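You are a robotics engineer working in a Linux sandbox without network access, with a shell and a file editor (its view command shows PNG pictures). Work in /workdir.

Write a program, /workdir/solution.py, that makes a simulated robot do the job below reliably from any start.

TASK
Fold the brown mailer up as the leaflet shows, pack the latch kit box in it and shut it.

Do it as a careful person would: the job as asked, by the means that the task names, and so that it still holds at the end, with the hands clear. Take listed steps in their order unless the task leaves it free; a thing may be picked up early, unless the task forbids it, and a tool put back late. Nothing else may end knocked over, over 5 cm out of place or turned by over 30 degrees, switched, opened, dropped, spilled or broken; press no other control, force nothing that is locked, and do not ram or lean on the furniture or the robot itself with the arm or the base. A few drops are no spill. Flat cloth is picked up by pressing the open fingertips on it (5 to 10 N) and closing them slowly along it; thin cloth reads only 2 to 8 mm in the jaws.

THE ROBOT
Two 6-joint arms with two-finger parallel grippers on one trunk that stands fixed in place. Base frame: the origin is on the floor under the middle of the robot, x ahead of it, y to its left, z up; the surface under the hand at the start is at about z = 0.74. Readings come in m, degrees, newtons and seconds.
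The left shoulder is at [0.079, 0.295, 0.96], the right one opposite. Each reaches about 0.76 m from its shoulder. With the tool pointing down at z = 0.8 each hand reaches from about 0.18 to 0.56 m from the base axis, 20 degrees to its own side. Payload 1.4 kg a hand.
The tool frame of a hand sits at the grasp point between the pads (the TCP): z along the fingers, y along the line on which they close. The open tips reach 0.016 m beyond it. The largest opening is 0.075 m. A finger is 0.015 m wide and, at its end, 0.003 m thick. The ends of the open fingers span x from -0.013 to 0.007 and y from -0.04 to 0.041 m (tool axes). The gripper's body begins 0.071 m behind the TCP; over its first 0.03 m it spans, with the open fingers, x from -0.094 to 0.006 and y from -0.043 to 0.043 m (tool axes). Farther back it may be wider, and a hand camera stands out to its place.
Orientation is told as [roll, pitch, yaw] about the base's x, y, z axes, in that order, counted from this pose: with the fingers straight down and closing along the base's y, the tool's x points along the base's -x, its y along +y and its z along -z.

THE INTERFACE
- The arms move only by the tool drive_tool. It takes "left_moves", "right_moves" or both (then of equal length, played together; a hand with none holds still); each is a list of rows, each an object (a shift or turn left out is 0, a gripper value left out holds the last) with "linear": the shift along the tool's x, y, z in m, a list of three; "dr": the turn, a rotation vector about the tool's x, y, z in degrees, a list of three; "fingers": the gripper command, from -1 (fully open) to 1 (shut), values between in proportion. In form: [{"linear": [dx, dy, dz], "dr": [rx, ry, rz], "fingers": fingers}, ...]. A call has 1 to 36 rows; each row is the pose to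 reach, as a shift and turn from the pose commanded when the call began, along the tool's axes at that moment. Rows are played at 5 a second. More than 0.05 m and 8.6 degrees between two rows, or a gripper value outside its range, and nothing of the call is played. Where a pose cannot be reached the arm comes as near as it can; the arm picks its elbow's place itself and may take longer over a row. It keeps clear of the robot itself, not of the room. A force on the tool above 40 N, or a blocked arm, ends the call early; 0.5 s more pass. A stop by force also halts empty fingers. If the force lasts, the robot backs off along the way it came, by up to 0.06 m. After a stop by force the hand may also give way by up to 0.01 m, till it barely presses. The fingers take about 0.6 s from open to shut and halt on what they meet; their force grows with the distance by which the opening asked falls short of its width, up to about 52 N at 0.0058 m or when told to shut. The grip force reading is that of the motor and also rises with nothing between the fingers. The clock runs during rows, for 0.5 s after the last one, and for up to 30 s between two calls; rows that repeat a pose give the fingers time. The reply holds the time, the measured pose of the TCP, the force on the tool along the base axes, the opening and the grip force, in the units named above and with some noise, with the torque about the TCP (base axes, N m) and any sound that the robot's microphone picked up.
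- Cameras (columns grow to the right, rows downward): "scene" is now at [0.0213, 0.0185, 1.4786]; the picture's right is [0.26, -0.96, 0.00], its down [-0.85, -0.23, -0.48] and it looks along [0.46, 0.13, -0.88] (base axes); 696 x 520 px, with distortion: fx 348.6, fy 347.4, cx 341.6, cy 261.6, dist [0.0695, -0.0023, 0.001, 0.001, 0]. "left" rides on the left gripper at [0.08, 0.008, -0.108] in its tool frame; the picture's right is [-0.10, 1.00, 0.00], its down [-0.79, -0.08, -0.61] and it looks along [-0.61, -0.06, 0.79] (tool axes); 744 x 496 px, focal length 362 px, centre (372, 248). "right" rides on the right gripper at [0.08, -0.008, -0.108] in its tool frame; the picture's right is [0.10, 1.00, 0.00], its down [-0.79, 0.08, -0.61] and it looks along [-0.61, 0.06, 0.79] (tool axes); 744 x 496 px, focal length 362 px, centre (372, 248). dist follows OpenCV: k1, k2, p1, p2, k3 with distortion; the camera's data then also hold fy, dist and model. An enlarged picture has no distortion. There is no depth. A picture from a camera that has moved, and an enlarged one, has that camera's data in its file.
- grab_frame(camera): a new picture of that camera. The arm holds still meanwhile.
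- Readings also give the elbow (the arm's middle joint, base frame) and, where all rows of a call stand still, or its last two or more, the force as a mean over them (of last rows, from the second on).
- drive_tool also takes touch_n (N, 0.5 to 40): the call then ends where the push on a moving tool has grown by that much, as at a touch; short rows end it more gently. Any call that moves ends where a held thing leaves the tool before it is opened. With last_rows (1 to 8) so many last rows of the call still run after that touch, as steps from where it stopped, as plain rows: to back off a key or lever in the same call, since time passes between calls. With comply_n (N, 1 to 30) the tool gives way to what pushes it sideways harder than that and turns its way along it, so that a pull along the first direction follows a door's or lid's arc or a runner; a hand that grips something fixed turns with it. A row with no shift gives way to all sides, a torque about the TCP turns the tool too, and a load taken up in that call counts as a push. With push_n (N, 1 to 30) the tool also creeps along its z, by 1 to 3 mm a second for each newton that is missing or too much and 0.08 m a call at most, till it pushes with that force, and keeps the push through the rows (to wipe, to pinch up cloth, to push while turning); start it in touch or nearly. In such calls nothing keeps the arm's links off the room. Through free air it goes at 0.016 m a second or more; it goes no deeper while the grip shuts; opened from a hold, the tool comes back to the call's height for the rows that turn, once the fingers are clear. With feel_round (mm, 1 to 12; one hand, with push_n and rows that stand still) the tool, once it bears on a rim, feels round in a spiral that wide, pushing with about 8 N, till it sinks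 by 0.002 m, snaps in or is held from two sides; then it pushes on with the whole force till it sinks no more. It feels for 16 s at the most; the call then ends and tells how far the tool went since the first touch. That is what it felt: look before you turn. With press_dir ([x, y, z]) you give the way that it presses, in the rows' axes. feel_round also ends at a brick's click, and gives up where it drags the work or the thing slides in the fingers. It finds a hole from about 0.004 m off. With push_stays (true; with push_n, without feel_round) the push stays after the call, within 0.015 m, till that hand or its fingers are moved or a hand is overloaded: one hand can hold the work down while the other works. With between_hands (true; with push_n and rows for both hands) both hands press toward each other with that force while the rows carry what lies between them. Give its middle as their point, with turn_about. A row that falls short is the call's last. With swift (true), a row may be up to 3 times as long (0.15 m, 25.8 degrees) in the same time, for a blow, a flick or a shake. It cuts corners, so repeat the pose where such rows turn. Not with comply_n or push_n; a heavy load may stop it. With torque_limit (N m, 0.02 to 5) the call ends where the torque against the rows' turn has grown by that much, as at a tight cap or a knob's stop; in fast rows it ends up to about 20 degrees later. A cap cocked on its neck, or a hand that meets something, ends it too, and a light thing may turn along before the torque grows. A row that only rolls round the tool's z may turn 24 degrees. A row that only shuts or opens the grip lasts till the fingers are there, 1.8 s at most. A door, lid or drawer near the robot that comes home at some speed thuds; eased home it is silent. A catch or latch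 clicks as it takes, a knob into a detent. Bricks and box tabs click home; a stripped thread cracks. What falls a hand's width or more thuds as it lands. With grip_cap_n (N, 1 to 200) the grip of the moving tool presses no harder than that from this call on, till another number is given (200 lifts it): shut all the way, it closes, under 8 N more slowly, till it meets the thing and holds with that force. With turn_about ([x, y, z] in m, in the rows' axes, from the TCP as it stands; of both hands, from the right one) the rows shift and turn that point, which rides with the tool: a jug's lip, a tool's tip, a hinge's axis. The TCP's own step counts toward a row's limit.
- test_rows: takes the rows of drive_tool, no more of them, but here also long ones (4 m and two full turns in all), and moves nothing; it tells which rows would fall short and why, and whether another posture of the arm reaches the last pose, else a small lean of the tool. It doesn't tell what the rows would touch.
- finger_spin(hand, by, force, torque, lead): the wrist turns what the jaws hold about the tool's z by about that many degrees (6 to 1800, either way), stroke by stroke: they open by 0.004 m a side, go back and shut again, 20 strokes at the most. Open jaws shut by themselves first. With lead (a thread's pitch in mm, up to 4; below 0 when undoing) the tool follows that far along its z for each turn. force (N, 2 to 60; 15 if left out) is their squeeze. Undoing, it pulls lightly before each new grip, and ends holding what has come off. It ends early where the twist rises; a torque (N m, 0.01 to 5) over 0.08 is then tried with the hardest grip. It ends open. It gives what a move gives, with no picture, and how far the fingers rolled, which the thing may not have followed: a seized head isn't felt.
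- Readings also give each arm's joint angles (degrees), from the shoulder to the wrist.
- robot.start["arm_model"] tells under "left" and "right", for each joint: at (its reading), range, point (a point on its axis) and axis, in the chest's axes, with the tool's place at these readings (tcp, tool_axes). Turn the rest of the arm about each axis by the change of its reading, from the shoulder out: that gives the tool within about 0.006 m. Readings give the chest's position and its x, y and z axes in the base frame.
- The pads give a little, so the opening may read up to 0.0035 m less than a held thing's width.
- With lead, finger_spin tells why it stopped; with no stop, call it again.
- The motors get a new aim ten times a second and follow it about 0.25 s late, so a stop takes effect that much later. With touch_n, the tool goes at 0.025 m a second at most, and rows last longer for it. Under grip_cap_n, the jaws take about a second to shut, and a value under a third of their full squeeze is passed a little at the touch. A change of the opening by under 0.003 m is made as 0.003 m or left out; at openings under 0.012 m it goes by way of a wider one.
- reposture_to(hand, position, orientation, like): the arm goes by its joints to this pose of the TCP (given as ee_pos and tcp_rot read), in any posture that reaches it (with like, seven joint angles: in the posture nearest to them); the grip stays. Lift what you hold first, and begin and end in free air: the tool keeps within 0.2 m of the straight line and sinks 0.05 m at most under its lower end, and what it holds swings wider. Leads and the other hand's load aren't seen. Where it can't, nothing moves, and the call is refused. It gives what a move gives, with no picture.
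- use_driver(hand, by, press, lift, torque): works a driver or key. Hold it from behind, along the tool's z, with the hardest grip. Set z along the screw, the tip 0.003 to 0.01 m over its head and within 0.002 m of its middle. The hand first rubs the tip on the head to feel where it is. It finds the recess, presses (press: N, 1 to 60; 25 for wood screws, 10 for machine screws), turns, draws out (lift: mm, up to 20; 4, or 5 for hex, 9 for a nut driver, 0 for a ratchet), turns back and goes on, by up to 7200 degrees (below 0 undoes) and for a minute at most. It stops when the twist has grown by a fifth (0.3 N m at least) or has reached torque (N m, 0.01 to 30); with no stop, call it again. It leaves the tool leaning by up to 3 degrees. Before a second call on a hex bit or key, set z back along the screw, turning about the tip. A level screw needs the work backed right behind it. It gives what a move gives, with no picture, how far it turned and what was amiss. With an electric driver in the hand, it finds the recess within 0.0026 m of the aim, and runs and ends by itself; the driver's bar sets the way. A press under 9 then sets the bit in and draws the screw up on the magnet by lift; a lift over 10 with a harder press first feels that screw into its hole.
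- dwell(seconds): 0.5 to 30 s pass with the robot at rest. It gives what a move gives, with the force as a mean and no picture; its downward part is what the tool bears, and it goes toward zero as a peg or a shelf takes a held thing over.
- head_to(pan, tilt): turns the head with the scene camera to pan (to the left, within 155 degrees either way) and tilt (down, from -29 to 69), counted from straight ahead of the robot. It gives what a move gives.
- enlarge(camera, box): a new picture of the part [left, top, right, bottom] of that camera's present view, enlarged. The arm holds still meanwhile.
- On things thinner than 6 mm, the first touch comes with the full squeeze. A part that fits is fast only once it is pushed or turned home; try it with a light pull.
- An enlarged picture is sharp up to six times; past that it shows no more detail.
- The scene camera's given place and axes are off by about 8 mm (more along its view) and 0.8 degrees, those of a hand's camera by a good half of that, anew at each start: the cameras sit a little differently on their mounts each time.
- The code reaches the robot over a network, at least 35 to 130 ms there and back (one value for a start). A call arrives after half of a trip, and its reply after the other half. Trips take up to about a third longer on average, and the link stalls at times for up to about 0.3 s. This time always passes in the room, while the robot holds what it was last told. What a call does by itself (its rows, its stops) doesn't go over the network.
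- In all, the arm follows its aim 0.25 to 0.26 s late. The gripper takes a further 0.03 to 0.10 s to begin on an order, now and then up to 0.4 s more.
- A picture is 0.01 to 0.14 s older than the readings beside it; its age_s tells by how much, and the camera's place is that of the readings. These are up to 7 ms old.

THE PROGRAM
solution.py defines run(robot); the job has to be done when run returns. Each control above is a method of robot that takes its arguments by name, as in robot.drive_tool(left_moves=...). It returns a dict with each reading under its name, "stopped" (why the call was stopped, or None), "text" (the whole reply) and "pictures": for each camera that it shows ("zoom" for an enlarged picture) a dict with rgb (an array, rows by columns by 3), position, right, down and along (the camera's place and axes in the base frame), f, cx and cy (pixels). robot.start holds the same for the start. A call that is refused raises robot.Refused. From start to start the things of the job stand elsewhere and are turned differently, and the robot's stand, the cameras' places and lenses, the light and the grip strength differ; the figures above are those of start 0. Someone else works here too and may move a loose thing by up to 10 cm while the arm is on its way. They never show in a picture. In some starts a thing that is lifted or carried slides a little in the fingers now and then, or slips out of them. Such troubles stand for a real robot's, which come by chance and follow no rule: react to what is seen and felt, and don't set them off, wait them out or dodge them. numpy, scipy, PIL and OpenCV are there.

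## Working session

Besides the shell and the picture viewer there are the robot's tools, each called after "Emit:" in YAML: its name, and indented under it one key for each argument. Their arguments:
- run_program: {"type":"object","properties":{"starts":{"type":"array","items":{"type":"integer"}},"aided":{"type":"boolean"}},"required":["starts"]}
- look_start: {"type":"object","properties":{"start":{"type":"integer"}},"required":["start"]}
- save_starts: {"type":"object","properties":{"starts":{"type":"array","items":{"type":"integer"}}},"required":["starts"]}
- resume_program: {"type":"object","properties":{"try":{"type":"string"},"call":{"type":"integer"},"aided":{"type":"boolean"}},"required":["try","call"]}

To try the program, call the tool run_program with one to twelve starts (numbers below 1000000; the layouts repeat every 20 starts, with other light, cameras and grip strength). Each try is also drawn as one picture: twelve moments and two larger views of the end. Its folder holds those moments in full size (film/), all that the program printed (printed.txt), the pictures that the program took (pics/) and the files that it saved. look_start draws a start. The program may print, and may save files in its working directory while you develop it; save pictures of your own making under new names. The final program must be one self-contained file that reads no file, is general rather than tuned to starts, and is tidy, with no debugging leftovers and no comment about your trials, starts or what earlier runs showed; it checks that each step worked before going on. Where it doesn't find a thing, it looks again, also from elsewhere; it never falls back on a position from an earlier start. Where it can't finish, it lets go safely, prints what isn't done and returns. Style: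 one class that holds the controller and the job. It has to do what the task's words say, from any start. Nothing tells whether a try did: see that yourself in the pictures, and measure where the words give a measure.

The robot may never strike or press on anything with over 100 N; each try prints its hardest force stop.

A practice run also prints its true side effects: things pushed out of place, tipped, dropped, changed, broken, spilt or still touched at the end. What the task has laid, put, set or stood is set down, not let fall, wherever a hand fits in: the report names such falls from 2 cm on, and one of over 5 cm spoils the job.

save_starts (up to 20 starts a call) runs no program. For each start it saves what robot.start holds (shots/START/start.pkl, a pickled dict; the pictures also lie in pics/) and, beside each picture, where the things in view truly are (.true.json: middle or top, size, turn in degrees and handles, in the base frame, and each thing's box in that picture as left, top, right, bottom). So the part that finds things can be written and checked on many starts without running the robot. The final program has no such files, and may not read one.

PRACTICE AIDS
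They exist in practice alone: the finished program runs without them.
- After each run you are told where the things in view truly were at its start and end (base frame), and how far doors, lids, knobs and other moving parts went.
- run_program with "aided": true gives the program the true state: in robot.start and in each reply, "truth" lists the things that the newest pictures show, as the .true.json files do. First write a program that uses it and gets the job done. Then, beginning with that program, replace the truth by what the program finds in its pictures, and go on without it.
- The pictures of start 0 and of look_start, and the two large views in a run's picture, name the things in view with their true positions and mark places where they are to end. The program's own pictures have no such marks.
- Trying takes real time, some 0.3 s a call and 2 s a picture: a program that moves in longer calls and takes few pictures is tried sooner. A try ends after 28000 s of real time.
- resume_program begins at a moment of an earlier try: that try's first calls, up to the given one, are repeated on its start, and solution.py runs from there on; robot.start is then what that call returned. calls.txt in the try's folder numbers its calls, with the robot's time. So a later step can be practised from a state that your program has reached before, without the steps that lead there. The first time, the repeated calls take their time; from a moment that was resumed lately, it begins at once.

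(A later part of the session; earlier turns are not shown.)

```bash
cd /workdir; cat src/50_shut.py src/60_job.py src/90_dev.py src/05_kit.py; cat show.py sum.py; for k in 1 2 3 4 5 6 7 8 9 10; do head -1 runs/080_start$k/times.txt; tail -1 runs/080_start$k/times.txt; done
```

```text
    # ---- Packing and shutting ----

    def pack(self):
        """Carry the kit box round the front of the open wing, and set it down inside."""
        self.leave_lid()
        self.park(*HANDS)
        kit = self.find_kit()
        u, v, _ = to_frame(self.frame, to_base(kit, (0, 0, 0)))
        if abs(u) < 45 and abs(v) < 35:
            return True
        axes = leaning(90, 11, 0) @ turn([*self.take_kit(kit), 0])
        self.carry_kit(*(goal(place, axes) for place in KIT_ROUTE))
        self.move(20, right=[goal((7, 3, 14), axes)])
        self.grip("right", 58)
        self.note("down")
        self.move(right=[goal(place, axes, 58) for place in ((7, 0, 60), (7, -5, 95), (190, -20, 110))])
        return False

    def crease_tuck(self, hand):
        """Pinch the tuck flap and roll it forward."""
        def at(angle, press=0.0, opening=0.0):
            place, crease = on_panel("tuck", (52, 272, CARD / 2), back=89.5, tuck=angle), [52, 60, 179]
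            bend = press / 4 * min(angle / 13, 1)
            force = np.array([0, bend, -press])
            return goal(place, turn([np.radians(angle), 0, 0]) @ leaning(180, 58, 0), opening, force,
                        cross((crease - place) / 1000, force) + [0.16 * bend, 0, 0])

        self.park(OTHER[hand])
        self.steady(hand)
        self.move(50, **{hand: [by_lid(self.high)]})
        self.grip(hand, 16)
        self.holder = None
        self.move(**{hand: [at(0, 0, 16)]})
        self.grip(hand, 0)
        self.move(**{hand: [at(angle, 4) for angle in np.linspace(0, 86, 7)]})
        self.wait(CREASE_TIME)
        self.note("over")
        self.move(**{hand: [at(angle, (angle - 45) / 10) for angle in (75, 60, 45)]})
        self.grip(hand, 20)
        self.move(**{hand: [shifted(at(45, 0, 20), back=70)]})

    def tuck_in(self, hand):
        """With one finger behind the lid and one on its flap, steer the flap into the box."""
        def at(slope):
            lid, far, roll, gap, *push = along(TUCK_COURSE, slope)
            place = on_panel("tuck", (15, 236.5 + far, 0), back=90.5, lid=lid, tuck=slope - lid)
            axes = turn([np.radians(roll), 0, 0]) @ leaning(180, 45, 0)
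            face, origin = folded("lid", {"back": 90.5, "lid": lid})
            opening = (place - origin) @ face[:, 2] / (axes[:, 1] @ face[:, 2]) + gap
            return pad(place, axes, min(opening, 74), (0, *push), facing=-1), np.eye(3)

        self.move(**{hand: [shifted(at(25)[0], (60, 0, 40)), at(25)[0]]})
        self.sweep(hand, at, [25, 50, 72, 98, 112, 126, 144, 160, 175, 183], 1.0)

    def press_lid(self, hand):
        """Press the lid home."""
        def at(lid, far, roll, opening, push):
            face = folded("lid", {"back": 90.5, "lid": lid})[0]
            return pad(on_panel("lid", (15, 121.9 + far, 0), back=90.5, lid=lid),
                       turn([np.radians(roll), 0, 0]) @ leaning(180, 45, 0), opening, push * face[:, 2])

        self.move(30, **{hand: [at(72, 62, 15, 70, 4)]})
        self.note("opened")
        self.move(30, **{hand: [at(80, 80, 5, 60, 4), at(90, 98, 0, 45, 5), at(91, 98, 0, 45, 9)]})
        self.wait(CREASE_TIME)
        self.note("pressed")
        self.move(30, **{hand: [at(90, 98, 0, 45, 0), at(75, 98, 0, 45, 0)]})
        self.move(**{hand: [goal((80, -40, 140), leaning(180, 45, 0), 45)]})

    def shut_lid(self, hand):
        self.tuck_in(hand)
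        self.press_lid(hand)
        self.park(hand)

    # ---- The job ----

    def achieve(self, what, action, *details, shape=None, least=None):
        """Repeat an action, which should bend some creases to `shape`, till they stay at `least`
        degrees. An action that bends no crease tells by itself when it is done."""
        for _ in range(TRIES):
            self.note("step", what)
            try:
                done = action(*details)
                if shape:
                    self.locate(shape)
            except Setback as setback:
                self.note("setback", setback)
                done = False
                self.let_go()
                self.search(shape or {})
            if all(self.creases[name] > least for name in shape) if shape else done:
                return
        raise Unfinished(what)

    def survey(self):
        """Find the blank and calibrate both arms on it. Tells whether it lay still meanwhile."""
        self.park(*HANDS)
        self.find_blank()
        for hand in HANDS:
            self.calibrate(hand)
        before = self.frame
        self.locate()
        after = self.frame
        self.note("still", after - before)
        # What both arms seem to be off by is the scene camera's doing.
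        shift = np.mean([arm.error[6:8] for arm in self.arms.values()], 0)
        for values in self.scene_error[:2], *(arm.error[6:8] for arm in self.arms.values()):
            values -= shift
        self.frame = before - [*shift, 0]
        self.note("blank")
        return np.abs(after - before).max() < 0.01 and np.hypot(*(after - before)[:2]) < 0.003

    def set_up(self):
        """Square the blank up, and calibrate the arms anew at its place."""
        self.square_up()
        return self.survey()

    def work(self):
        self.achieve("the arms could not be calibrated", self.survey)
        self.achieve("the kit box could not be set aside", self.clear_kit)
        self.achieve("the blank could not be squared up", self.set_up)
        self.achieve("the front wall is not up", self.raise_front, "right", "left",
                     shape={"front": 85}, least=76)
        self.achieve("the back wall is not up", self.raise_back, "left", "right",
                     shape={"back": 82}, least=68)
        for hand in "right", "left":
            for ear in "back_ear", "front_ear":
                self.achieve(f"a {hand} ear is not folded in", self.fold_flap, hand, ear,
                             shape={f"{hand} {ear}": 85}, least=72)
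        for hand in "left", "right":
            self.achieve(f"the {hand} side wall is not rolled in", self.roll_side, hand,
                         shape={f"{hand} {panel}": 90 for panel in ("outer", "top", "inner")}, least=65)
        self.achieve("the kit box is not packed", self.pack)
        for hand in "right", "left":
            self.achieve(f"the lid's {hand} wing is not folded", self.fold_flap, hand, "wing",
                         shape={hand + " wing": 85}, least=76)
        self.achieve("the tuck flap is not folded", self.crease_tuck, "right", shape={"tuck": 47}, least=33)
        self.achieve("the lid is not shut", self.shut_lid, "right", shape={"lid": 90, "tuck": 90}, least=80)


import pickle, os, time, glob, traceback
np.set_printoptions(precision=1, suppress=True, linewidth=200)
SHORT={'front wall':'F','back wall':'B','lid':'lid','tuck flap':'tuck','left front ear':'eLF','right front ear':'eRF','left back ear':'eLB','right back ear':'eRB','left outer wall':'oL','right outer wall':'oR','left wall top':'tL','right wall top':'tR','left inner wall':'iL','right inner wall':'iR','left lid wing':'wL','right lid wing':'wR'}
NAME={'F':'front','B':'back','lid':'lid','tuck':'tuck'}
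for _s,_h in (('L','left'),('R','right')):
    NAME.update({f'e{_s}F':_h+' front_ear',f'e{_s}B':_h+' back_ear','o'+_s:_h+' outer','t'+_s:_h+' top','i'+_s:_h+' inner','w'+_s:_h+' wing'})
def log(*a):
    with open('log.txt', 'a') as f: print(*a, file=f)
class Halt(Exception): pass
class Counting:
    def __init__(s, robot, n=0): s.r, s.n, s.start, s.Refused, s.truth = robot, n, robot.start, robot.Refused, {}
    def __getattr__(s, k):
        f = getattr(s.r, k)
        def g(**kw):
            s.n += 1
            t0 = time.time(); r = f(**kw); t1 = time.time()
            with open('times.txt', 'a') as o: print(s.n, k, '%.2f %.2f %.2f %.1f' % (t0 - s.__dict__.get('t1', t0), t1 - t0, r.get('clock', -1), t1 % 86400), len(kw.get('left_moves') or kw.get('right_moves') or []), file=o)
            s.t1 = t1
            for t in r.get('truth', []) or []: s.truth[t['name']] = t
            if r.get('stopped') or 'out of reach' in r.get('text', ''): log('   STOPPED call', s.n, str(r['stopped'])[:90], [l[:300] for l in r['text'].split('\n') if 'stop' in l and 'stopped in' not in l or 'reach' in l])
            if r.get('heard'): log('   call', s.n, 'heard', str(r['heard'])[:200])
            return r
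        return g
class Dev(MailerJob):
    skip = 0; stop_at = 99; max_fail = 4
    def save(self, name):
        pickle.dump((self.robot.n, {k: v for k, v in self.__dict__.items() if k not in ('robot','shots','skip','stop_at','max_fail')}), open(f'cp_{name}.pkl', 'wb'))
    def load(self, path):
        self.robot.n, d = pickle.load(open('/workdir/runs/' + path, 'rb')); self.__dict__.update(d); self.skip = self.step; self.step = 0; self.fails = 0
    def achieve(self, what, *a, **k):
        self.step = self.__dict__.get('step', 0)
        if self.step >= self.stop_at: raise Halt
        if self.step >= self.skip:
            self.save(str(self.step)); log(f'=== {self.step} call {self.robot.n} t {self.reply["clock"]:.0f} real {time.time()-T0:.0f}: {what}'); self.first = True
            MailerJob.achieve(self, what, *a, **k)
        self.step += 1
    def note(self, tag, *a):
        if tag == 'step':
            if not self.first and (self.step not in (1, 11) or self.first is None):
                self.fails = self.__dict__.get('fails', 0) + 1; print('retry', self.step, a[0]); log('--- retry call', self.robot.n); self.save(f'{self.step}r{self.fails}')
                if self.fails > self.max_fail: raise Halt
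            self.first = False if self.first else None
        elif tag == 'setback': print('setback', self.step, a[0]); log('SETBACK', a[0], [f.name for f in traceback.extract_tb(a[0].__traceback__)][1:]); self.ang('at setback'); self.snap('setback')
        elif tag == 'measure':
            view, (f, c) = a; t = self.angles(); tf = self.true_frame()
            wrong = ' '.join(f'{k}={c[NAME[k]]:.0f}/{v:.0f}' for k, v in t.items() if abs(c[NAME[k]] - v) > 4)
            log(f'  measure {agreement(view, f, c):.2f} at {f*[1000,1000,57.3]}', '' if tf is None else f'err {(f-tf-self.__dict__.get("bias",0))*[1000,1000,57.3]}', wrong if t else ' '.join(f'{k}={c[v]:.0f}' for k, v in NAME.items() if abs(c[v] - self.creases[v]) > 3))
            self.keep(f'm{self.step}', view.picture, (f, c), view.clear)
        elif tag == 'blank':
            tf = self.true_frame(); self.bias = 0 if tf is None else self.frame - tf; log('blank', self.frame*[1000,1000,57.3], 'bias', self.bias*np.array([1000,1000,57.3]))
        elif tag == 'views': log('views', [v[1] and round(float(v[1].share), 2) for v in a[0]])
        elif tag in ('kit', 'hover'):
            k = self.robot.truth.get('latch kit box'); log(tag, a[0] if a[0] is None else a[0]*[1000,1000,57.3], k and (k['centre'], k['yaw'], k['tilt']), *[np.degrees(x) for x in a[1:]])
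        elif tag == 'still': log(tag, a[0]*[1000,1000,57.3])
        elif tag == 'sweep': self.ang(f'{a[0]:.0f} {a[1].round().astype(int)}')
        elif a: log(tag, *a)
        else: self.ang(tag)
    def true_frame(self):
        if 'brown mailer' not in self.robot.truth: return None
        a = self.angles(); P = []; Q = []
        for n, t in self.robot.truth.items():
            k = SHORT.get(n[13:])
            if k is None: continue
            s = 'L' if 'L' in k else 'R'; A = dict(front=a.get('F'), back=a.get('B'), lid=a.get('lid'), tuck=a.get('tuck'), front_ear=a.get(f'e{s}F'), back_ear=a.get(f'e{s}B'), outer=a.get('o' + s), top=a.get('t' + s), inner=a.get('i' + s), wing=a.get('w' + s))
            p, c = {'F': ('front', (0, -90.5)), 'B': ('back', (0, 90.5)), 'lid': ('lid', (0, 179)), 'tuck': ('tuck', (0, 265)), 'eF': ('front_ear', (116.5, -89)), 'eB': ('back_ear', (116.5, 89)), 'o': ('outer', (125, 0)), 't': ('top', (160.1, 0)), 'i': ('inner', (194.1, 0)), 'w': ('wing', (105.5, 177.5))}[k.replace('L', '').replace('R', '')]
            x = p
            while x and A[x] is not None: x = HINGES[x][0]
            if x or p in ('lid', 'tuck', 'wing'): continue
            P.append(on_panel(p, (*c, 1.4), **{k: v or 0 for k, v in A.items()}) * [-1 if s == 'L' else 1, 1, 1]); Q.append(t['centre'])
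        P.append((0, 0, 1.4)); Q.append(self.robot.truth['brown mailer']['centre'])
        return least_squares(lambda x: (to_base(x, P) - Q)[:, :2].ravel() * 1000, self.frame).x
    def changed(self, h):
        L = self.__dict__.setdefault('_last', {}); p = np.r_[self.where(h), self.reply[h + '_ft_force'], self.gap(h) * 3]
        if h in L and np.abs(L[h] - p).max() < 3: return False
        L[h] = p; return True
    def angles(self):
        return {SHORT.get(n[13:], n[13:]): t['now'] for n, t in self.robot.truth.items() if 'now' in t}
    def look(self, *a):
        self.robot.truth = {}
        return MailerJob.look(self, *a)
    def keep(self, tag, pic, fit=None, clear=None):
        with open('shots.pkl', 'ab') as f: pickle.dump((tag, {**pic, 'rgb': cv2.imencode('.png', pic['rgb'])[1]}, fit, None if clear is None else cv2.imencode('.png', clear)[1], self.angles(), self.true_frame()), f)
    def snap(self, tag, cam=None):
        self.keep(tag, self.robot.grab_frame(camera=cam)['pictures'][cam] if cam else self.look(to_base(self.frame, [(u, v, w) for u in (-230, 230) for v in (-125, 200) for w in (0, 120)]), 0))
    def ang(self, tag, full=False):
        old = self.__dict__.setdefault('_old', {})
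        m = self.robot.truth.get('brown mailer'); a = self.angles(); f = m and self.true_frame() + self.__dict__.get('bias', 0)
        log(f'[{tag}]', ' '.join(f'{k}={a[k]:.{int(abs(a[k])<10)}f}' for k in sorted(a) if (abs(a[k]) > 1.5 if full else abs(a[k] - old.get(k, 0)) > 1.5) and not old.update({k: a[k]})), '|', m and '%.0f %.0f y%.1f' % (*to_frame(self.frame, [*f[:2], 0])[:2], np.degrees(f[2] - self.frame[2])) + (' UP%.0f t%.0f' % ((m['centre'][2] - .7415) * 1000, m['tilt']) if m['tilt'] > .9 else '') or '',
              '|', *['%s:%.0f %.0f %.0f F(%.0f %.0f %.0f) o%.0f' % (h[0], *self.where(h), *(np.array(self.reply[h + "_ft_force"]) @ turn([0,0,self.frame[2]])*[SIDE[h],1,1]), self.gap(h)) for h in HANDS if self.where(h)[2] < 200 and self.changed(h)])
T0 = time.time()
def run(robot):
    if 'scene' in robot.start.get('pictures', {}) and 'arm_model' in robot.start: job = Dev(Counting(robot))
    else: job = Dev.__new__(Dev); job.robot = Counting(robot)
    try: experiment(job); print('DONE')
    except Halt: print('HALT at', job.step)
    except Unfinished as e: print('UNFINISHED', e); job.snap('unfinished')
    job.ang('end', True)
G=goal; O=leaning
def kit_corners(frame):
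    return to_base(frame, [(u * KIT[0] / 2, v * KIT[1] / 2, w * KIT[2])
                           for u in (-1, 1) for v in (-1, 1) for w in (0, 1)])


def fit_kit(picture, near=(0.42, -0.15)):
    """The frame of the blue patch whose outline is that of the kit box, or None."""
    rgb = cv2.GaussianBlur(picture["rgb"].astype(np.float32), (0, 0), 0.8)
    tint = (rgb[..., 2] - rgb[..., 0]) / (rgb.sum(2) + 30)
    blue = (tint > np.percentile(tint, 70) + 0.08).astype(np.uint8)
    scale = picture["f"] / 750
    blue = cv2.morphologyEx(blue, cv2.MORPH_CLOSE, np.ones((int(16 * scale) | 1,) * 2, np.uint8))
    bearings = np.radians(np.arange(0, 360, 10))
    bearings = np.array([np.cos(bearings), np.sin(bearings)])
    best = (2.5 * scale, None)
    for outline in cv2.findContours(blue, cv2.RETR_EXTERNAL, cv2.CHAIN_APPROX_SIMPLE)[0]:
        if not 2000 < cv2.contourArea(cv2.convexHull(outline)) / scale ** 2 < 20000:
            continue
        extent = (outline[:, 0] @ bearings).max(0)
        for yaw in np.radians([0, 45, 90, 135]):
            fit = least_squares(
                lambda x: (project(picture, kit_corners(x)) @ bearings).max(0) - extent - 0.5,
                [*near, yaw], x_scale=[0.01, 0.01, 0.2], max_nfev=25)
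            best = min(best, (np.sqrt(np.mean(fit.fun ** 2)), fit.x), key=lambda b: b[0])
    return best[1]


"""show.py RUN idx|tagprefix [o]: sheet of kept pictures, 'o' overlays the fit"""
from vt import *
import os
if os.path.exists('v/a.png'): os.remove('v/a.png')
def rundir(a): return sorted(glob.glob('runs/*'))[-1] if a=='-' else glob.glob('runs/%03d_*'%int(a))[0]
def shots(run):
    S=[]
    with open(run+'/shots.pkl','rb') as f:
        while 1:
            try: t,p,fit,cl,tr,tf=pickle.load(f)
            except EOFError: return S
            S.append((t,{**p,'rgb':cv2.imdecode(p['rgb'],1)},fit,None if cl is None else cv2.imdecode(cl,0),tr,tf))
def view_of(s):
    v=make_view(s[1],[]); v.clear=v.clear if s[3] is None else s[3]; return v
if __name__=='__main__':
    ims=[];lab=[]
    for spec in [a for a in sys.argv[1:] if a!='o']:
        r,_,idx=spec.partition('/'); S=shots(rundir(r))
        if not idx: print([(i,s[0]) for i,s in enumerate(S)]); continue
        for i in eval('np.r_[%s]'%idx):
            s=S[i]; ims.append(overlay(view_of(s),*s[2]) if 'o' in sys.argv and s[2] else gam(s[1]['rgb'],.75)); lab.append(f'{r}/{i} {s[0]}')
    n=len(ims); cols=1 if n==1 else 2 if n<=4 else 3 if n<=9 else 4
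    if n: sheet(ims,cols,'v/a.png',{1:1.2,2:.9,3:.7,4:.55}[cols],lab)
"""sum.py RUN [grep]: one line per step of each start of a batch"""
import sys,glob,re
for d in sorted(glob.glob('runs/%03d_*'%int(sys.argv[1])),key=lambda d:int(d.split('start')[1])):
    L=open(d+'/log.txt').read().split('\n')
    if len(sys.argv)>2:
        print(d[9:],*[l.strip()[:170] for l in L if re.search(sys.argv[2],l)],sep='\n  '); continue
    steps=[l for l in L if l.startswith('===')]; print(d[9:],steps[-1][4:50],'|',[l for l in L if l.startswith('[end')][:1])
    for l in L:
        if l.startswith('==='): k=l.split()[1]
        if re.search('SETBACK|STOPPED|retry',l): print('    ',k,l.strip()[:150])
1 drive_tool 0.00 6.82 3.30 70476.1 12
467 enlarge 0.02 1.39 -1.00 73145.6 0
1 drive_tool 0.00 4.47 3.00 70401.8 12
425 enlarge 1.86 4.91 -1.00 73259.4 0
1 drive_tool 0.00 4.92 2.80 70537.8 11
338 enlarge 2.16 5.93 -1.00 72083.6 0
1 drive_tool 0.00 3.96 1.80 70471.5 6
327 enlarge 1.05 4.35 -1.00 72680.4 0
1 drive_tool 0.00 3.19 1.40 70543.6 4
437 enlarge 1.94 3.88 -1.00 73229.6 0
1 drive_tool 0.00 3.70 1.90 70464.3 6
376 enlarge 0.02 1.31 -1.00 72986.6 0
1 drive_tool 0.00 3.30 1.40 70474.1 4
438 enlarge 1.77 5.87 -1.00 73282.3 0
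1 drive_tool 0.00 6.52 3.60 70402.2 15
361 enlarge 5.15 9.80 -1.00 73150.8 0
1 drive_tool 0.00 2.86 2.00 70401.0 7
404 enlarge 2.73 3.41 -1.00 73105.9 0
1 drive_tool 0.00 3.34 2.20 70392.5 8
427 enlarge 1.75 3.97 -1.00 73215.3 0
```

```bash
cd /workdir; sed -i "s#def rundir(a): .*#def rundir(a): return sorted(glob.glob('runs/*'))[-1] if a=='-' else glob.glob('runs/%03d_start%s'%(int(a.split('.')[0]),(a.split('.')+['*'])[1]))[0]#" show.py; cut -c1-210 runs/080_start1/log.txt | awk '/^=== 9 /,0'
```

```text
=== 9 call 342 t 627 real 2225: the left side wall is not rolled in
[steady] eLF=90 | -1 1 y-0.3 | l:176 -41 57 F(1 0 1) o0
[righted] F=86 | -1 1 y-0.5 | l:93 -92 89 F(1 1 -1) o0
[tipped] B=75 oR=5.5 | 1 0 y-0.5 UP11 t7 | l:246 -6 7 F(1 0 1) o0 r:76 87 114 F(0 -3 -1) o2
[55 [1 0 1]] iL=7.7 lid=2.9 oL=39 oR=0.8 tL=8.7 | -0 0 y-0.8 UP4 t4 | l:174 -5 83 F(2 -0 -1) o0 r:66 88 107 F(1 -0 7) o2
[85 [0 1 0]] oL=72 | -0 0 y-0.8 UP3 t3 | l:122 -6 114 F(2 2 -1) o0
[110 [-1  2 -1]] B=72 eLB=91 iL=9.4 oL=90 tL=11 | -0 -2 y-0.4 | l:86 -6 112 F(1 0 1) o15
[120 [-3  1 -2]] iL=14 tL=19 | -0 -2 y-0.3 | l:80 -5 108 F(2 -2 3) o30
[135 [-3 -1 -1]] eLB=94 eLF=94 tL=32 | -0 -2 y-0.3 | l:77 -1 98 F(1 -2 2) o46
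[150 [-5 -1 -1]] B=83 eLB=92 lid=5.1 tL=46 | -0 -2 y-0.3 | l:75 -1 87 F(0 -2 2) o62 r:66 64 111 F(-1 1 8) o2
[165 [-2  0 -1]] eLB=90 eLF=90 iL=12 tL=62 | -0 -2 y-0.3 | l:73 -2 74 F(0 -1 3) o65
[180 [ 1  0 -2]] oL=88 tL=81 | -0 -2 y-0.3 | l:73 -3 60 F(1 -1 2) o65
[200 [ 3  0 -1]] eLB=92 iL=32 | -0 -2 y-0.4 | l:73 -4 46 F(1 -2 3) o58
[220 [ 3 -2 -2]] eLB=89 iL=42 tL=90 | -0 -2 y-0.4 | l:77 -2 32 F(-1 -2 2) o50
[245 [ 4 -4  2]] iL=61 | -0 -2 y-0.3 | l:80 -1 24 F(2 -0 2) o33
   STOPPED call 364 stopped in row 2 (left hand): the held thing left the tool; the commanded pose is now the  []
SETBACK stopped in row 2 (left hand): the held thing left the tool; the commanded pose is now the measured one ['roll_side', 'move', 'play', 'give_up_move']
[at setback] iL=102 oL=90 tL=79 | -0 -1 y-0.4 | l:91 0 22 F(1 -1 -1) o10 r:64 64 113 F(0 0 0) o2
  measure 0.90 at [416.3  25.9 -93.1] err [-0.1 -0.4  0. ] eLF=94/90 tL=89/78 iL=88/101 eLB=82/90
=== 10 call 380 t 685 real 2432: the right side wall is not rolled in
[lid] B=85 lid=2.0 wL=4.6 | 1 -3 y0.7 UP0 t1 | l:63 62 115 F(1 1 -1) o2
  measure 0.94 at [411.4  25.6 -93. ] err [-0.  -0.4 -0. ] tL=90/79 eLB=81/90 iL=88/100 eLF=95/90
[steady]  | -0 -0 y0.2 | l:66 64 112 F(-0 2 6) o2
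[tipped] lid=-0.3 | -4 -1 y0.0 UP10 t6 | l:77 66 117 F(-0 -3 -1) o2 r:246 -6 7 F(1 0 0) o0
[55 [1 2 2]] iR=7.2 lid=1.8 oR=39 tR=8.1 | -1 -1 y-0.2 UP2 t2 | l:65 67 112 F(0 -0 4) o2 r:175 -7 83 F(1 2 -2) o0
[85 [-1 -1 -1]] eRB=87 oR=72 | -1 -1 y-0.1 UP2 t2 | r:121 -4 114 F(2 1 -2) o0
[110 [-2 -1 -1]] eRB=90 eRF=90 iR=9.0 oR=90 tR=10 | -1 -1 y-0.2 UP0 t1 | r:86 -3 113 F(1 -0 1) o15
[120 [-3  1 -2]] iR=14 tR=19 | -1 -2 y-0.3 | r:80 -4 108 F(2 -2 1) o29
[135 [-3  0 -1]] tR=32 | -1 -2 y-0.3 | r:77 -3 98 F(3 -2 2) o46
[150 [-5  0  0]] lid=3.8 tR=45 | -1 -2 y-0.4 | l:65 63 112 F(0 2 5) o2 r:75 -2 88 F(1 -1 2) o62
[165 [0 0 0]] tR=60 | -1 -2 y-0.1 | r:74 -3 75 F(1 -1 2) o65
[180 [ 3  1 -2]] iR=12 oR=88 tR=81 | -1 -2 y-0.1 | r:75 -3 60 F(0 0 2) o65
[200 [4 0 1]] eRB=97 iR=22 tR=86 | -1 -2 y-0.2 | r:74 -4 48 F(1 -1 3) o58
[220 [ 4  0 -4]] eRB=89 iR=37 tR=96 | -1 -2 y-0.1 | r:79 -4 32 F(0 -2 2) o50
[245 [ 4 -4  0]] iR=58 oR=89 | -1 -2 y-0.1 | r:82 -1 23 F(2 -2 3) o30
   STOPPED call 405 stopped in row 2 (right hand): the held thing left the tool; the commanded pose is now the []
SETBACK stopped in row 2 (right hand): the held thing left the tool; the commanded pose is now the measured one ['roll_side', 'move', 'play', 'give_up_move']
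[at setback] iR=110 tR=69 | -1 -2 y-0.1 | l:64 63 114 F(-0 -1 1) o2 r:90 -1 23 F(0 -1 -1) o10
  measure 0.97 at [409.6  25.9 -92.9] err [ 0.3 -0.5  0.1] eLF=96/90 tL=90/79 iL=88/100 eLB=83/90 tR=91/69 eRF=99/90
=== 11 call 421 t 750 real 2583: the kit box is not packed
kit [ 541.3 -231.    62.7] ([0.541, -0.226, 0.754], 63.0, 0)
hover [ 541.6 -230.9   62.8] ([0.541, -0.226, 0.754], 63.0, 0) [-0.  0.]
[gripped] lid=1.1 wL=9.0 | -0 0 y0.1 | r:256 139 2 F(0 -1 0) o50
   STOPPED call 431 stopped in row 10 (right hand): the held thing left the tool; the commanded pose is now th []
SETBACK stopped in row 10 (right hand): the held thing left the tool; the commanded pose is now the measured one ['pack', 'carry_kit', 'move', 'play', 'give_up_move']
[at setback]  | -0 0 y0.2 | r:261 -5 28 F(-0 0 -2) o31
  measure 0.96 at [409.6  26.  -92.9] err [ 0.3 -0.3  0.1] eLF=96/90 tL=90/79 iL=88/100 eLB=82/90 tR=91/69 eRF=98/90
kit [ 433.4 -227.3   79.4] ([0.433, -0.223, 0.754], 80.0, 0)
hover [ 432.  -227.8   81.8] ([0.433, -0.223, 0.754], 80.0, 0) [-0.  0.]
[gripped]  | 0 0 y0.1 | r:258 34 6 F(-0 -0 2) o50
[down]  | -0 0 y0.2 | r:6 0 13 F(0 1 -1) o58
--- retry call 455
[end] eLB=90 eLF=90 eRF=90 iL=100 oL=90 tL=79 tR=70 wL=9.0 wR=-2.8 | -0 -0 y-0.1 |
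```

```bash
cd /workdir; for k in 2 4 5 6 7 8 9 10; do echo "## $k"; cut -c1-200 runs/080_start$k/log.txt | awk '/^=== 9 /,0' | grep -E "^\[closed|^\[pressed|STOPPED|heard|at setback|^\[245|===|retry" | head -12; done
```

```text
## 2
=== 9 call 269 t 507 real 2011: the left side wall is not rolled in
[245 [ 5 -6  3]] iL=58 | -1 1 y-0.6 | l:80 1 25 F(1 -2 2) o33
[closed] B=85 eLB=92 eLF=92 iL=106 lid=3.4 oL=90 tL=69 | -1 1 y-0.7 | l:87 2 24 F(3 -5 12) o12
   STOPPED call 292 stopped in row 8 (left hand): the held thing left the tool; the commanded pose is now the  []
[at setback] eLB=90 eLF=90 iL=108 tL=72 | -1 2 y-1.2 | l:90 16 14 F(0 -0 2) o8 r:65 65 113 F(-1 0 0) o2
--- retry call 308
[245 [ 3 -3 -5]] eLB=93 eLF=93 iL=96 oL=16 tL=77 | 1 2 y-1.0 | l:86 -3 19 F(1 -1 1) o33
[closed] iL=101 oL=20 | 1 3 y-1.0 | l:86 -2 14 F(-1 1 0) o9
[pressed] B=92 eLB=90 eLF=90 iL=105 lid=-5.2 oL=18 | 0 3 y-1.0 | l:89 18 2 F(1 -0 19) o3 r:67 61 111 F(0 1 6) o2
--- retry call 343
[245 [ 1 -5  3]] eLB=87 iL=84 oL=8.8 tL=61 | -1 2 y-0.6 | l:78 -0 22 F(2 -1 1) o33
[closed] eLB=84 iL=65 oL=14 tL=49 | -1 2 y-0.5 | l:88 -8 12 F(-0 -1 0) o10
## 4
## 5
=== 9 call 280 t 506 real 1887: the left side wall is not rolled in
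[245 [ 4 -6  3]] iL=63 tL=90 | -1 -2 y-0.5 | l:79 1 24 F(0 -1 2) o33
[closed] eLB=91 eLF=92 iL=106 oL=90 tL=69 | -1 -2 y-0.5 | l:86 2 24 F(2 -6 13) o12
   STOPPED call 303 stopped in row 8 (left hand): the held thing left the tool; the commanded pose is now the  []
[at setback] B=87 eLB=90 eLF=90 iL=111 lid=1.4 | -1 7 y-2.8 | l:88 19 15 F(0 -1 0) o9 r:64 68 114 F(-0 1 0) o2
--- retry call 319
[245 [ 3 -1 -6]] eLB=91 iL=98 oL=14 tL=76 | 0 -1 y-0.6 | l:87 -4 19 F(2 -1 1) o33
[closed] iL=104 oL=19 | 0 -1 y-0.6 | l:87 -4 12 F(-2 -0 1) o9
[pressed] B=91 eLB=90 iL=106 lid=-4.8 oL=23 | 0 -1 y-0.8 | l:91 19 4 F(0 -2 21) o3 r:65 59 115 F(1 -0 8) o2
--- retry call 354
[245 [ 2 -3  0]] eLB=93 eLF=93 iL=99 oL=16 tL=72 | 0 -1 y-0.7 | l:81 -2 21 F(1 -1 3) o33
[closed] iL=103 oL=18 | 0 -1 y-0.7 | l:83 -3 15 F(-1 0 1) o10
## 6
=== 9 call 274 t 500 real 1863: the left side wall is not rolled in
[245 [ 5 -4  2]] iL=56 oL=89 | 1 -1 y-0.4 | l:80 -1 25 F(1 -2 2) o33
[closed] iL=100 oL=90 tL=72 | 1 -1 y-0.4 | l:86 -1 23 F(2 -2 10) o14
   call 299 heard click, click
[pressed] B=91 F=88 iL=90 lid=-1.0 tL=91 | 2 12 y-3.1 | l:91 18 6 F(1 -2 23) o10 r:67 70 114 F(0 2 7) o2
=== 10 call 303 t 549 real 2114: the right side wall is not rolled in
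[245 [ 6 -8  3]] iR=53 | -0 -1 y0.5 | r:80 3 26 F(1 -1 2) o31
[closed] iR=95 oR=90 tR=74 | -1 -1 y0.7 | r:84 1 25 F(3 -2 6) o15
   STOPPED call 335 stopped in row 8 (right hand): the held thing left the tool; the commanded pose is now the []
[at setback] iR=110 lid=-1.2 tR=71 | -2 11 y3.5 | l:67 70 114 F(1 0 0) o2 r:87 20 25 F(-0 -0 0) o9
=== 11 call 351 t 624 real 2454: the kit box is not packed
## 7
=== 9 call 270 t 514 real 1876: the left side wall is not rolled in
[245 [ 3 -3  5]] iL=60 | 2 -1 y-0.6 | l:77 -2 24 F(-0 -1 3) o33
[closed] B=85 iL=109 oL=90 tL=69 | 3 -1 y-0.6 | l:84 -2 24 F(1 -5 13) o10
   STOPPED call 293 stopped in row 8 (left hand): the held thing left the tool; the commanded pose is now the  []
[at setback]  | 1 1 y-1.1 | l:87 12 14 F(0 -2 -0) o10 r:64 65 115 F(1 1 2) o2
--- retry call 309
[245 [ 2 -2 -5]] eLB=92 eLF=92 iL=96 oL=14 tL=77 | 3 -1 y-0.2 | l:85 -3 19 F(1 -2 2) o33
[closed] iL=103 oL=19 | 3 -1 y-0.2 | l:85 -3 13 F(-0 1 1) o10
[pressed] B=92 eLB=90 eLF=88 iL=106 lid=-5.6 oL=24 | 2 -1 y-0.3 | l:90 20 3 F(0 -2 20) o3 r:66 59 112 F(-0 0 8) o2
--- retry call 344
[245 [ 0 -3 -1]]  | 2 -1 y-0.6 | l:81 -2 19 F(1 -1 0) o33
[closed] eLB=82 oL=24 | 2 -1 y-0.5 | l:87 -7 10 F(-1 1 2) o10
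## 8
=== 9 call 299 t 544 real 2141: the left side wall is not rolled in
[245 [ 5 -4  3]] iL=54 tL=97 | -0 -1 y-0.4 | l:80 -1 25 F(1 -2 3) o33
[closed] eLB=92 eLF=92 iL=100 oL=90 tL=72 | 0 0 y-0.8 | l:85 1 25 F(2 -4 10) o14
   STOPPED call 322 stopped in row 8 (left hand): the held thing left the tool; the commanded pose is now the  ['stops so far: 1']
[at setback] eLB=90 eLF=90 iL=108 tL=70 | 0 2 y-1.3 | l:89 16 13 F(-0 0 1) o13 r:64 64 118 F(0 -0 1) o2
   STOPPED call 324 stopped in row 1 (left hand): the held thing left the tool; the commanded pose is now the  ['stops so far: 1']
   STOPPED call 328 stopped in row 8 (left hand): the force on the tool passed its limit at 44 N (the readings ['stops so far: 2, the hardest at 44 N']
   STOPPED call 332 stopped in row 10 (right hand): the force on the tool passed its limit at 42 N (the readin ['stops so far: 3, the hardest at 44 N']
## 9
=== 9 call 274 t 519 real 2061: the left side wall is not rolled in
[245 [ 3 -3  3]] iL=59 tL=94 | 2 -1 y-0.4 | l:79 -2 23 F(1 -1 2) o33
[closed] iL=108 lid=2.8 oL=90 tL=72 | 2 -1 y-0.5 | l:87 -2 23 F(0 -2 6) o9
   call 299 heard click, click
[pressed] B=87 F=88 iL=90 tL=91 | 1 -0 y-0.8 | l:91 15 4 F(0 -3 26) o9
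=== 10 call 303 t 570 real 2321: the right side wall is not rolled in
[245 [ 3 -5  2]] iR=55 oR=89 tR=98 | -1 1 y-0.4 | r:80 -0 23 F(-1 -0 2) o33
[closed] iR=96 tR=74 | -1 1 y-0.4 | r:85 -1 24 F(1 -0 5) o15
   STOPPED call 332 stopped in row 8 (right hand): the held thing left the tool; the commanded pose is now the []
[at setback] iR=104 tR=76 | -1 2 y-0.1 | l:62 62 117 F(-1 -0 -0) o2 r:89 19 17 F(0 -0 1) o9
=== 11 call 348 t 641 real 2616: the kit box is not packed
[at setback] wL=8.8 | -0 -0 y-0.5 |
## 10
=== 9 call 274 t 488 real 1978: the left side wall is not rolled in
[245 [ 2 -4  2]] iL=65 oL=89 tL=90 | 1 -0 y-0.2 | l:79 -1 22 F(0 -1 1) o33
   STOPPED call 296 stopped in row 2 (left hand): the held thing left the tool; the commanded pose is now the  []
[at setback] iL=107 tL=69 | 0 0 y-0.4 | l:86 1 20 F(-2 2 -0) o13 r:64 64 117 F(-1 -0 0) o2
--- retry call 312
[245 [ 3 -3 -5]] eLB=91 eLF=91 iL=97 oL=13 tL=76 | 1 1 y-0.2 | l:86 -3 20 F(0 -1 1) o33
[closed] B=88 iL=102 oL=18 | 1 1 y-0.2 | l:86 -2 14 F(-1 0 1) o9
[pressed] B=92 eLF=88 iL=105 lid=-4.9 oL=21 tL=78 | 1 2 y-0.4 | l:89 20 3 F(0 -1 21) o3 r:65 59 113 F(0 1 8) o2
--- retry call 347
[245 [ 2 -6  1]] iL=79 tL=56 | 2 1 y-0.3 | l:80 1 21 F(1 -1 2) o32
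[closed] iL=57 oL=20 tL=42 | 2 1 y-0.3 | l:89 -7 11 F(-1 -0 1) o10
[pressed] B=90 eLB=90 eLF=89 iL=65 lid=-2.8 oL=11 tL=47 | 1 3 y-1.1 | l:90 11 1 F(-1 -1 24) o3 r:66 61 113 F(0 1 8) o2
```

```bash
cd /workdir; cut -c1-200 runs/080_start2/log.txt | awk '/^=== 9 /,0' | sed -n 15,36p; echo; cut -c1-220 runs/080_start9/log.txt | awk '/^=== 11 /,0' | head -12; python3 sum.py 80 | grep -v "^     \(9\|10\|11\) " | cut -c1-190
```

```text
[245 [ 5 -6  3]] iL=58 | -1 1 y-0.6 | l:80 1 25 F(1 -2 2) o33
[closed] B=85 eLB=92 eLF=92 iL=106 lid=3.4 oL=90 tL=69 | -1 1 y-0.7 | l:87 2 24 F(3 -5 12) o12
   STOPPED call 292 stopped in row 8 (left hand): the held thing left the tool; the commanded pose is now the  []
SETBACK stopped in row 8 (left hand): the held thing left the tool; the commanded pose is now the measured one ['roll_side', 'latch', 'move', 'play', 'give_up_move']
[at setback] eLB=90 eLF=90 iL=108 tL=72 | -1 2 y-1.2 | l:90 16 14 F(0 -0 2) o8 r:65 65 113 F(-1 0 0) o2
  measure 0.90 at [417.2  25.4 -96.7] err [-0.2 -0.5 -0.1] eLF=93/88 eLB=102/84
--- retry call 308
[lid] eLB=84 iL=63 lid=1.2 oL=51 tL=48 tR=0.6 | -1 -2 y-0.4 | r:64 62 113 F(-1 1 -0) o2
  measure 0.90 at [414.8  25.8 -97.1] err [-0.2 -0.6  0.1] eLB=99/84
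  measure 0.89 at [421.7  31.3 -90.5] err [ 0.5 -0.4  0. ] eLB=99/84
[steady]  | -0 -1 y-0.2 | r:65 63 111 F(0 2 7) o2
[tipped] B=75 oR=4.5 | 3 -2 y-0.1 UP12 t6 | l:247 -6 9 F(0 -1 0) o0 r:76 85 115 F(0 -3 0) o2
[55 [ 0  2 -4]] B=72 lid=3.3 oR=0.7 | 1 1 y-0.6 | l:170 -7 87 F(1 1 -1) o0 r:66 92 107 F(1 -1 7) o2
[85 [-1  0 -2]]  | 1 1 y-0.6 | l:120 -5 115 F(0 1 -1) o0
[110 [ 0  2 -2]]  | 1 1 y-0.6 | l:86 -6 111 F(0 1 0) o15
[120 [ 0  2 -2]]  | 1 1 y-0.6 | l:82 -5 106 F(0 -0 -0) o30
[135 [ 0 -1 -1]]  | 1 1 y-0.6 | l:80 -2 96 F(-1 -0 0) o46
[150 [ 1  4 -3]] B=85 | 0 2 y-0.8 | l:79 -6 82 F(1 -2 -0) o61 r:67 67 111 F(0 2 8) o2
[165 [ 4  4 -2]] iL=66 oL=49 tL=53 | 0 2 y-0.8 | l:77 -6 71 F(1 -2 2) o64
[180 [4 3 6]] iL=62 tL=57 | 0 2 y-0.8 | l:77 -5 68 F(3 -6 9) o64
[200 [15  0 12]] iL=51 oL=47 tL=68 | 0 2 y-1.0 | l:81 -4 63 F(4 -11 20) o58
[220 [ 18   2 -25]] B=88 eLB=87 iL=83 lid=0.1 oL=8.5 tL=76 | 1 2 y-1.0 | l:104 -6 25 F(2 0 2) o51

=== 11 call 348 t 641 real 2616: the kit box is not packed
kit [ 551.7 -229.8   59.9] ([0.555, -0.232, 0.754], -120.0, 0)
SETBACK the right arm does not reach its place ['pack', 'take_kit', 'reach', 'posture']
[at setback] wL=8.8 | -0 -0 y-0.5 |
  measure 0.96 at [413.7  27.3 -91.9] err [ 0.3 -0.3  0.5] eLB=81/90 tR=87/78 eRF=85/90
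kit [ 551.6 -229.7   59.9] ([0.555, -0.232, 0.754], -120.0, 0)
SETBACK the right arm does not reach its place ['pack', 'take_kit', 'reach', 'posture']
[at setback]  | -0 -0 y-0.5 |
  measure 0.96 at [413.7  27.4 -91.9] err [ 0.2 -0.3  0.5] eLB=81/90 tR=85/78 eRF=85/90
--- retry call 370
kit [ 551.7 -229.7   59.8] ([0.555, -0.232, 0.754], -120.0, 0)
SETBACK the right arm does not reach its place ['pack', 'take_kit', 'reach', 'posture']
start1 11 call 421 t 750 real 2583: the kit box is no | ['[end] eLB=90 eLF=90 eRF=90 iL=100 oL=90 tL=79 tR=70 wL=9.0 wR=-2.8 | -0 -0 y-0.1 |']
     1 --- retry call 76
     3 --- retry call 169
     3 STOPPED call 176 None ['right hand out of reach, approached as far as the arm can: row 3 (row 3: the arm would meet the other arm; short by 0.008 m an
     3 SETBACK a pose was out of reach ['raise_front', 'prise_front', 'move', 'play', 'give_up_move']
     3 --- retry call 191
start2 9 call 269 t 507 real 2011: the left side wall | ['[end] B=85 eLB=54 eLF=87 eRB=88 eRF=84 iL=60 lid=3.5 oL=11 tL=45 wL=9.0 | -1 0 y-0.1 | l:189 -32 111 F(-1 0 -0) o25']
start3 2 call 65 t 80 real 248: the blank could not b | ['[end]  | -0 -0 y-0.1 |']
     2 SETBACK the mailer did not slide to its place ['set_up', 'square_up']
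     2 --- retry call 121
     2 SETBACK the mailer did not slide to its place ['set_up', 'square_up']
     2 --- retry call 175
     2 SETBACK the mailer did not slide to its place ['set_up', 'square_up']
     2 --- retry call 229
     2 SETBACK the mailer did not slide to its place ['set_up', 'square_up']
     2 --- retry call 283
     2 SETBACK the mailer did not slide to its place ['set_up', 'square_up']
start4 7 call 236 t 418 real 1461: a left ear is not  | ['[end] B=86 eLB=17 eLF=-1.8 eRB=83 eRF=88 lid=2.3 wL=8.3 | 0 -0 y0.2 | l:175 17 51 F(-0 -1 -1) o0']
     7 SETBACK the left arm does not reach its place ['fold_flap', 'reach', 'posture']
     7 --- retry call 260
     7 --- retry call 281
     7 --- retry call 298
     7 --- retry call 312
start5 9 call 280 t 506 real 1887: the left side wall | ['[end] B=88 eLB=82 eLF=88 eRB=85 eRF=84 iL=55 oL=20 tL=41 wL=9.1 | -1 0 y-0.1 | l:190 -35 109 F(-1 2 -1) o25']
start6 11 call 351 t 624 real 2454: the kit box is no | ['[end] eLB=90 eLF=90 iL=90 oL=90 tL=90 tR=62 wL=8.1 | 0 -2 y0.8 |']
start7 9 call 270 t 514 real 1876: the left side wall | ['[end] B=89 eLB=82 eLF=86 eRB=85 eRF=86 iL=57 oL=12 tL=44 wL=9.4 | -0 -0 y-0.0 | l:190 -34 109 F(-0 0 0) o25 r:64 62 112 F(1 1 7) o2'
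start8 9 call 299 t 544 real 2141: the left side wall | ['[end] B=82 F=86 eLB=90 eLF=90 eRB=89 eRF=85 iL=116 lid=-4.1 oL=90 tL=64 wL=9.3 wR=-26 | -59 -58 y-27.4 UP165 t13 | l:136 -13 172 F(-
     7 STOPPED call 246 stopped in row 4 (left hand): the arm was blocked; the commanded pose is now the measured  ['stops so far: 1']
     7 SETBACK stopped in row 4 (left hand): the arm was blocked; the commanded pose is now the measured one ['fold_flap', 'sweep', 'move', 'play', 'give_up_
     7 --- retry call 261
start9 11 call 348 t 641 real 2616: the kit box is no | ['[end] eLB=90 eLF=90 eRF=90 iL=89 oL=90 tL=90 tR=78 wL=8.8 | -0 -0 y-0.5 |']
start10 9 call 274 t 488 real 1978: the left side wall | ['[end] B=89 eLB=84 eLF=86 eRB=84 eRF=82 iL=54 lid=-1.7 oL=20 tL=41 wL=8.9 | 0 0 y0.1 | l:187 -37 108 F(-1 2 -1) o25']
```

```bash
cd /workdir; ls runs/080_start1/pics | tail -14; ls runs/080_start6/pics | tail -12; cat vt.py | head -40; cat dry.py
```

```text
510_scene.json
510_scene.png
511_zoom.json
511_zoom.png
513_scene.json
513_scene.png
514_zoom.json
514_zoom.png
516_scene.json
516_scene.png
517_zoom.json
517_zoom.png
518_zoom.json
518_zoom.png
415_zoom.json
415_zoom.png
417_scene.json
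417_scene.png
418_zoom.json
418_zoom.png
420_scene.json
420_scene.png
421_zoom.json
421_zoom.png
422_zoom.json
422_zoom.png
"""offline vision test helpers"""
from geo import *
import time
NAME={'F':'front','B':'back','lid':'lid','tuck':'tuck'}
for s,h in (('L','left'),('R','right')):
    NAME.update({f'e{s}F':h+' front_ear',f'e{s}B':h+' back_ear','o'+s:h+' outer','t'+s:h+' top','i'+s:h+' inner','w'+s:h+' wing'})
exec([l for l in open('src/90_dev.py') if l.startswith('SHORT')][0])
def true_creases(truth): return {NAME[SHORT[n[13:]]]:t['now'] for n,t in truth.items() if n[13:] in SHORT}
def overlay(view,frame,cr):
    im=np.ascontiguousarray(gam(view.picture['rgb'],.75)); im[view.clear==0]=im[view.clear==0]*[.6,.6,1]
    _,_,px,out,ol=visible_edges(view,frame,cr); s=support(view,frame,cr)[0]
    for p,o,v in zip(px,ol,s): cv2.circle(im,(int(p[0]*16),int(p[1]*16)),20,((0,255,0) if o else (0,255,255)) if v>.45 else (255,0,0),-1,cv2.LINE_AA,4)
    return im
def old_shots(runs,cp='runs/069_start0/cp_left.pkl'):
    d=pickle.load(open(cp,'rb'))[1]; j=MailerJob.__new__(MailerJob); j.arms=d['arms']; last={n:0. for n in NAME.values()}
    for r in runs:
        for tag,pic,frame,truth,hands in pickle.load(open(f'runs/{r}_start0/shots.pkl','rb')):
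            j.joints=lambda h:hands[h][0]; j.reply={h+'_opening':hands[h][1] for h in HANDS}
            last={**last,**true_creases(truth)}
            yield tag,make_view(pic,j.capsules()),frame,last,truth
"""dry run of the whole flow on a perfect robot: python errors, reach, clearance"""
from geo import *
import traceback,collections
class Dry(MailerJob):
    def __init__(s,k):
        class R: start=pickle.load(open(f'shots/{k}/start.pkl','rb')); Refused=KeyError
        MailerJob.__init__(s,R); T={t['name']:t for t in (lambda t:t if isinstance(t,list) else t['things'])(json.load(open(f'shots/{k}/pics/000_scene.true.json')))}
        m,b=T['brown mailer'],T['latch kit box']; s.frame=np.array([*m['centre'][:2],(np.radians(m['yaw']))%np.pi-np.pi]); s.kit=np.array([*b['centre'][:2],np.radians(b['yaw'])])
        s.held=False; s.trace=[]; s.miss=collections.defaultdict(float); s.rows=0; s.info=''
    def who(s): return '/'.join(f.name for f in traceback.extract_stack() if f.name in Dry.NAMES)
    NAMES=set(vars(MailerJob))-{'move','play','posture','swing','work','achieve'}
    def note(s,tag,*a):
        if tag=='setback': print('SETBACK',a[0],[f.name for f in traceback.extract_tb(a[0].__traceback__)]); raise Unfinished
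        if tag=='hover': s.info+=f' lean {np.degrees(a[1])}'
    def posture(s,hand,tip,tool,near):
        q,m=solve_joints(s.arms[hand],tip,tool,near)
        if m>.002: w=s.who()+' '+hand; s.miss[w]=max(s.miss[w],round(m*1000))
        return q
    def joints(s,h): return s.arms[h].aim
    def gap(s,h): return max(s.arms[h].opening*1000,50 if s.held and h=='right' else 2)
    def play(s,plans,**o):
        c=s.commands(plans); n=max(map(len,c.values())); s.rows+=n
        if n>max(map(len,plans.values())): s.miss['split '+s.who()]+=1
        s.trace.append((s.who(),s.frame.copy(),dict(s.creases),plans,{h:(a.aim,a.opening) for h,a in s.arms.items()}))
        if o.get('grip_cap_n')==30: s.held=True
        elif s.held and s.arms['right'].opening>.052: s.held=False; s.kit=KIT_PLACE.copy() if 'aside' in s.who() else s.frame.copy()
    def wait(s,t): pass
    def look(s,*a): return None
    def find_kit(s): return s.kit
    def find_blank(s): pass
    def calibrate(s,h):
        P=s.view_postures(h); s.info+=f' {len(P)}'
        for q in P: s.swing(**{h:(q,75)})
        s.park(h)
    def locate(s,shape=None):
        s.creases.update(shape or {})
        if s.frame[0]>.4 and s.holder: s.frame=BOX_PLACE.copy()
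    def measure(s,*a): s.frame=BLANK_PLACE.copy(); return True
fit_kit=None
import geo; geo.fit_kit=lambda *a:None
def dry(k,upto=99):
    j=Dry(k); n=[0]; old=j.achieve
    def ach(*a,**kw):
        if n[0]>=upto: raise Unfinished
        n[0]+=1; old(*a,**kw)
    j.achieve=ach
    try: j.work()
    except Unfinished as e: pass
    return j
if __name__=='__main__':
    j=dry(0); print(j.rows,len(j.trace),j.info,dict(j.miss))
    for k in range(1,20): j=dry(k,3); print(k,Dry(k).frame*[1,1,57.3]*[100,100,1],Dry(k).kit*[100,100,57.3],j.info,dict(j.miss))
```

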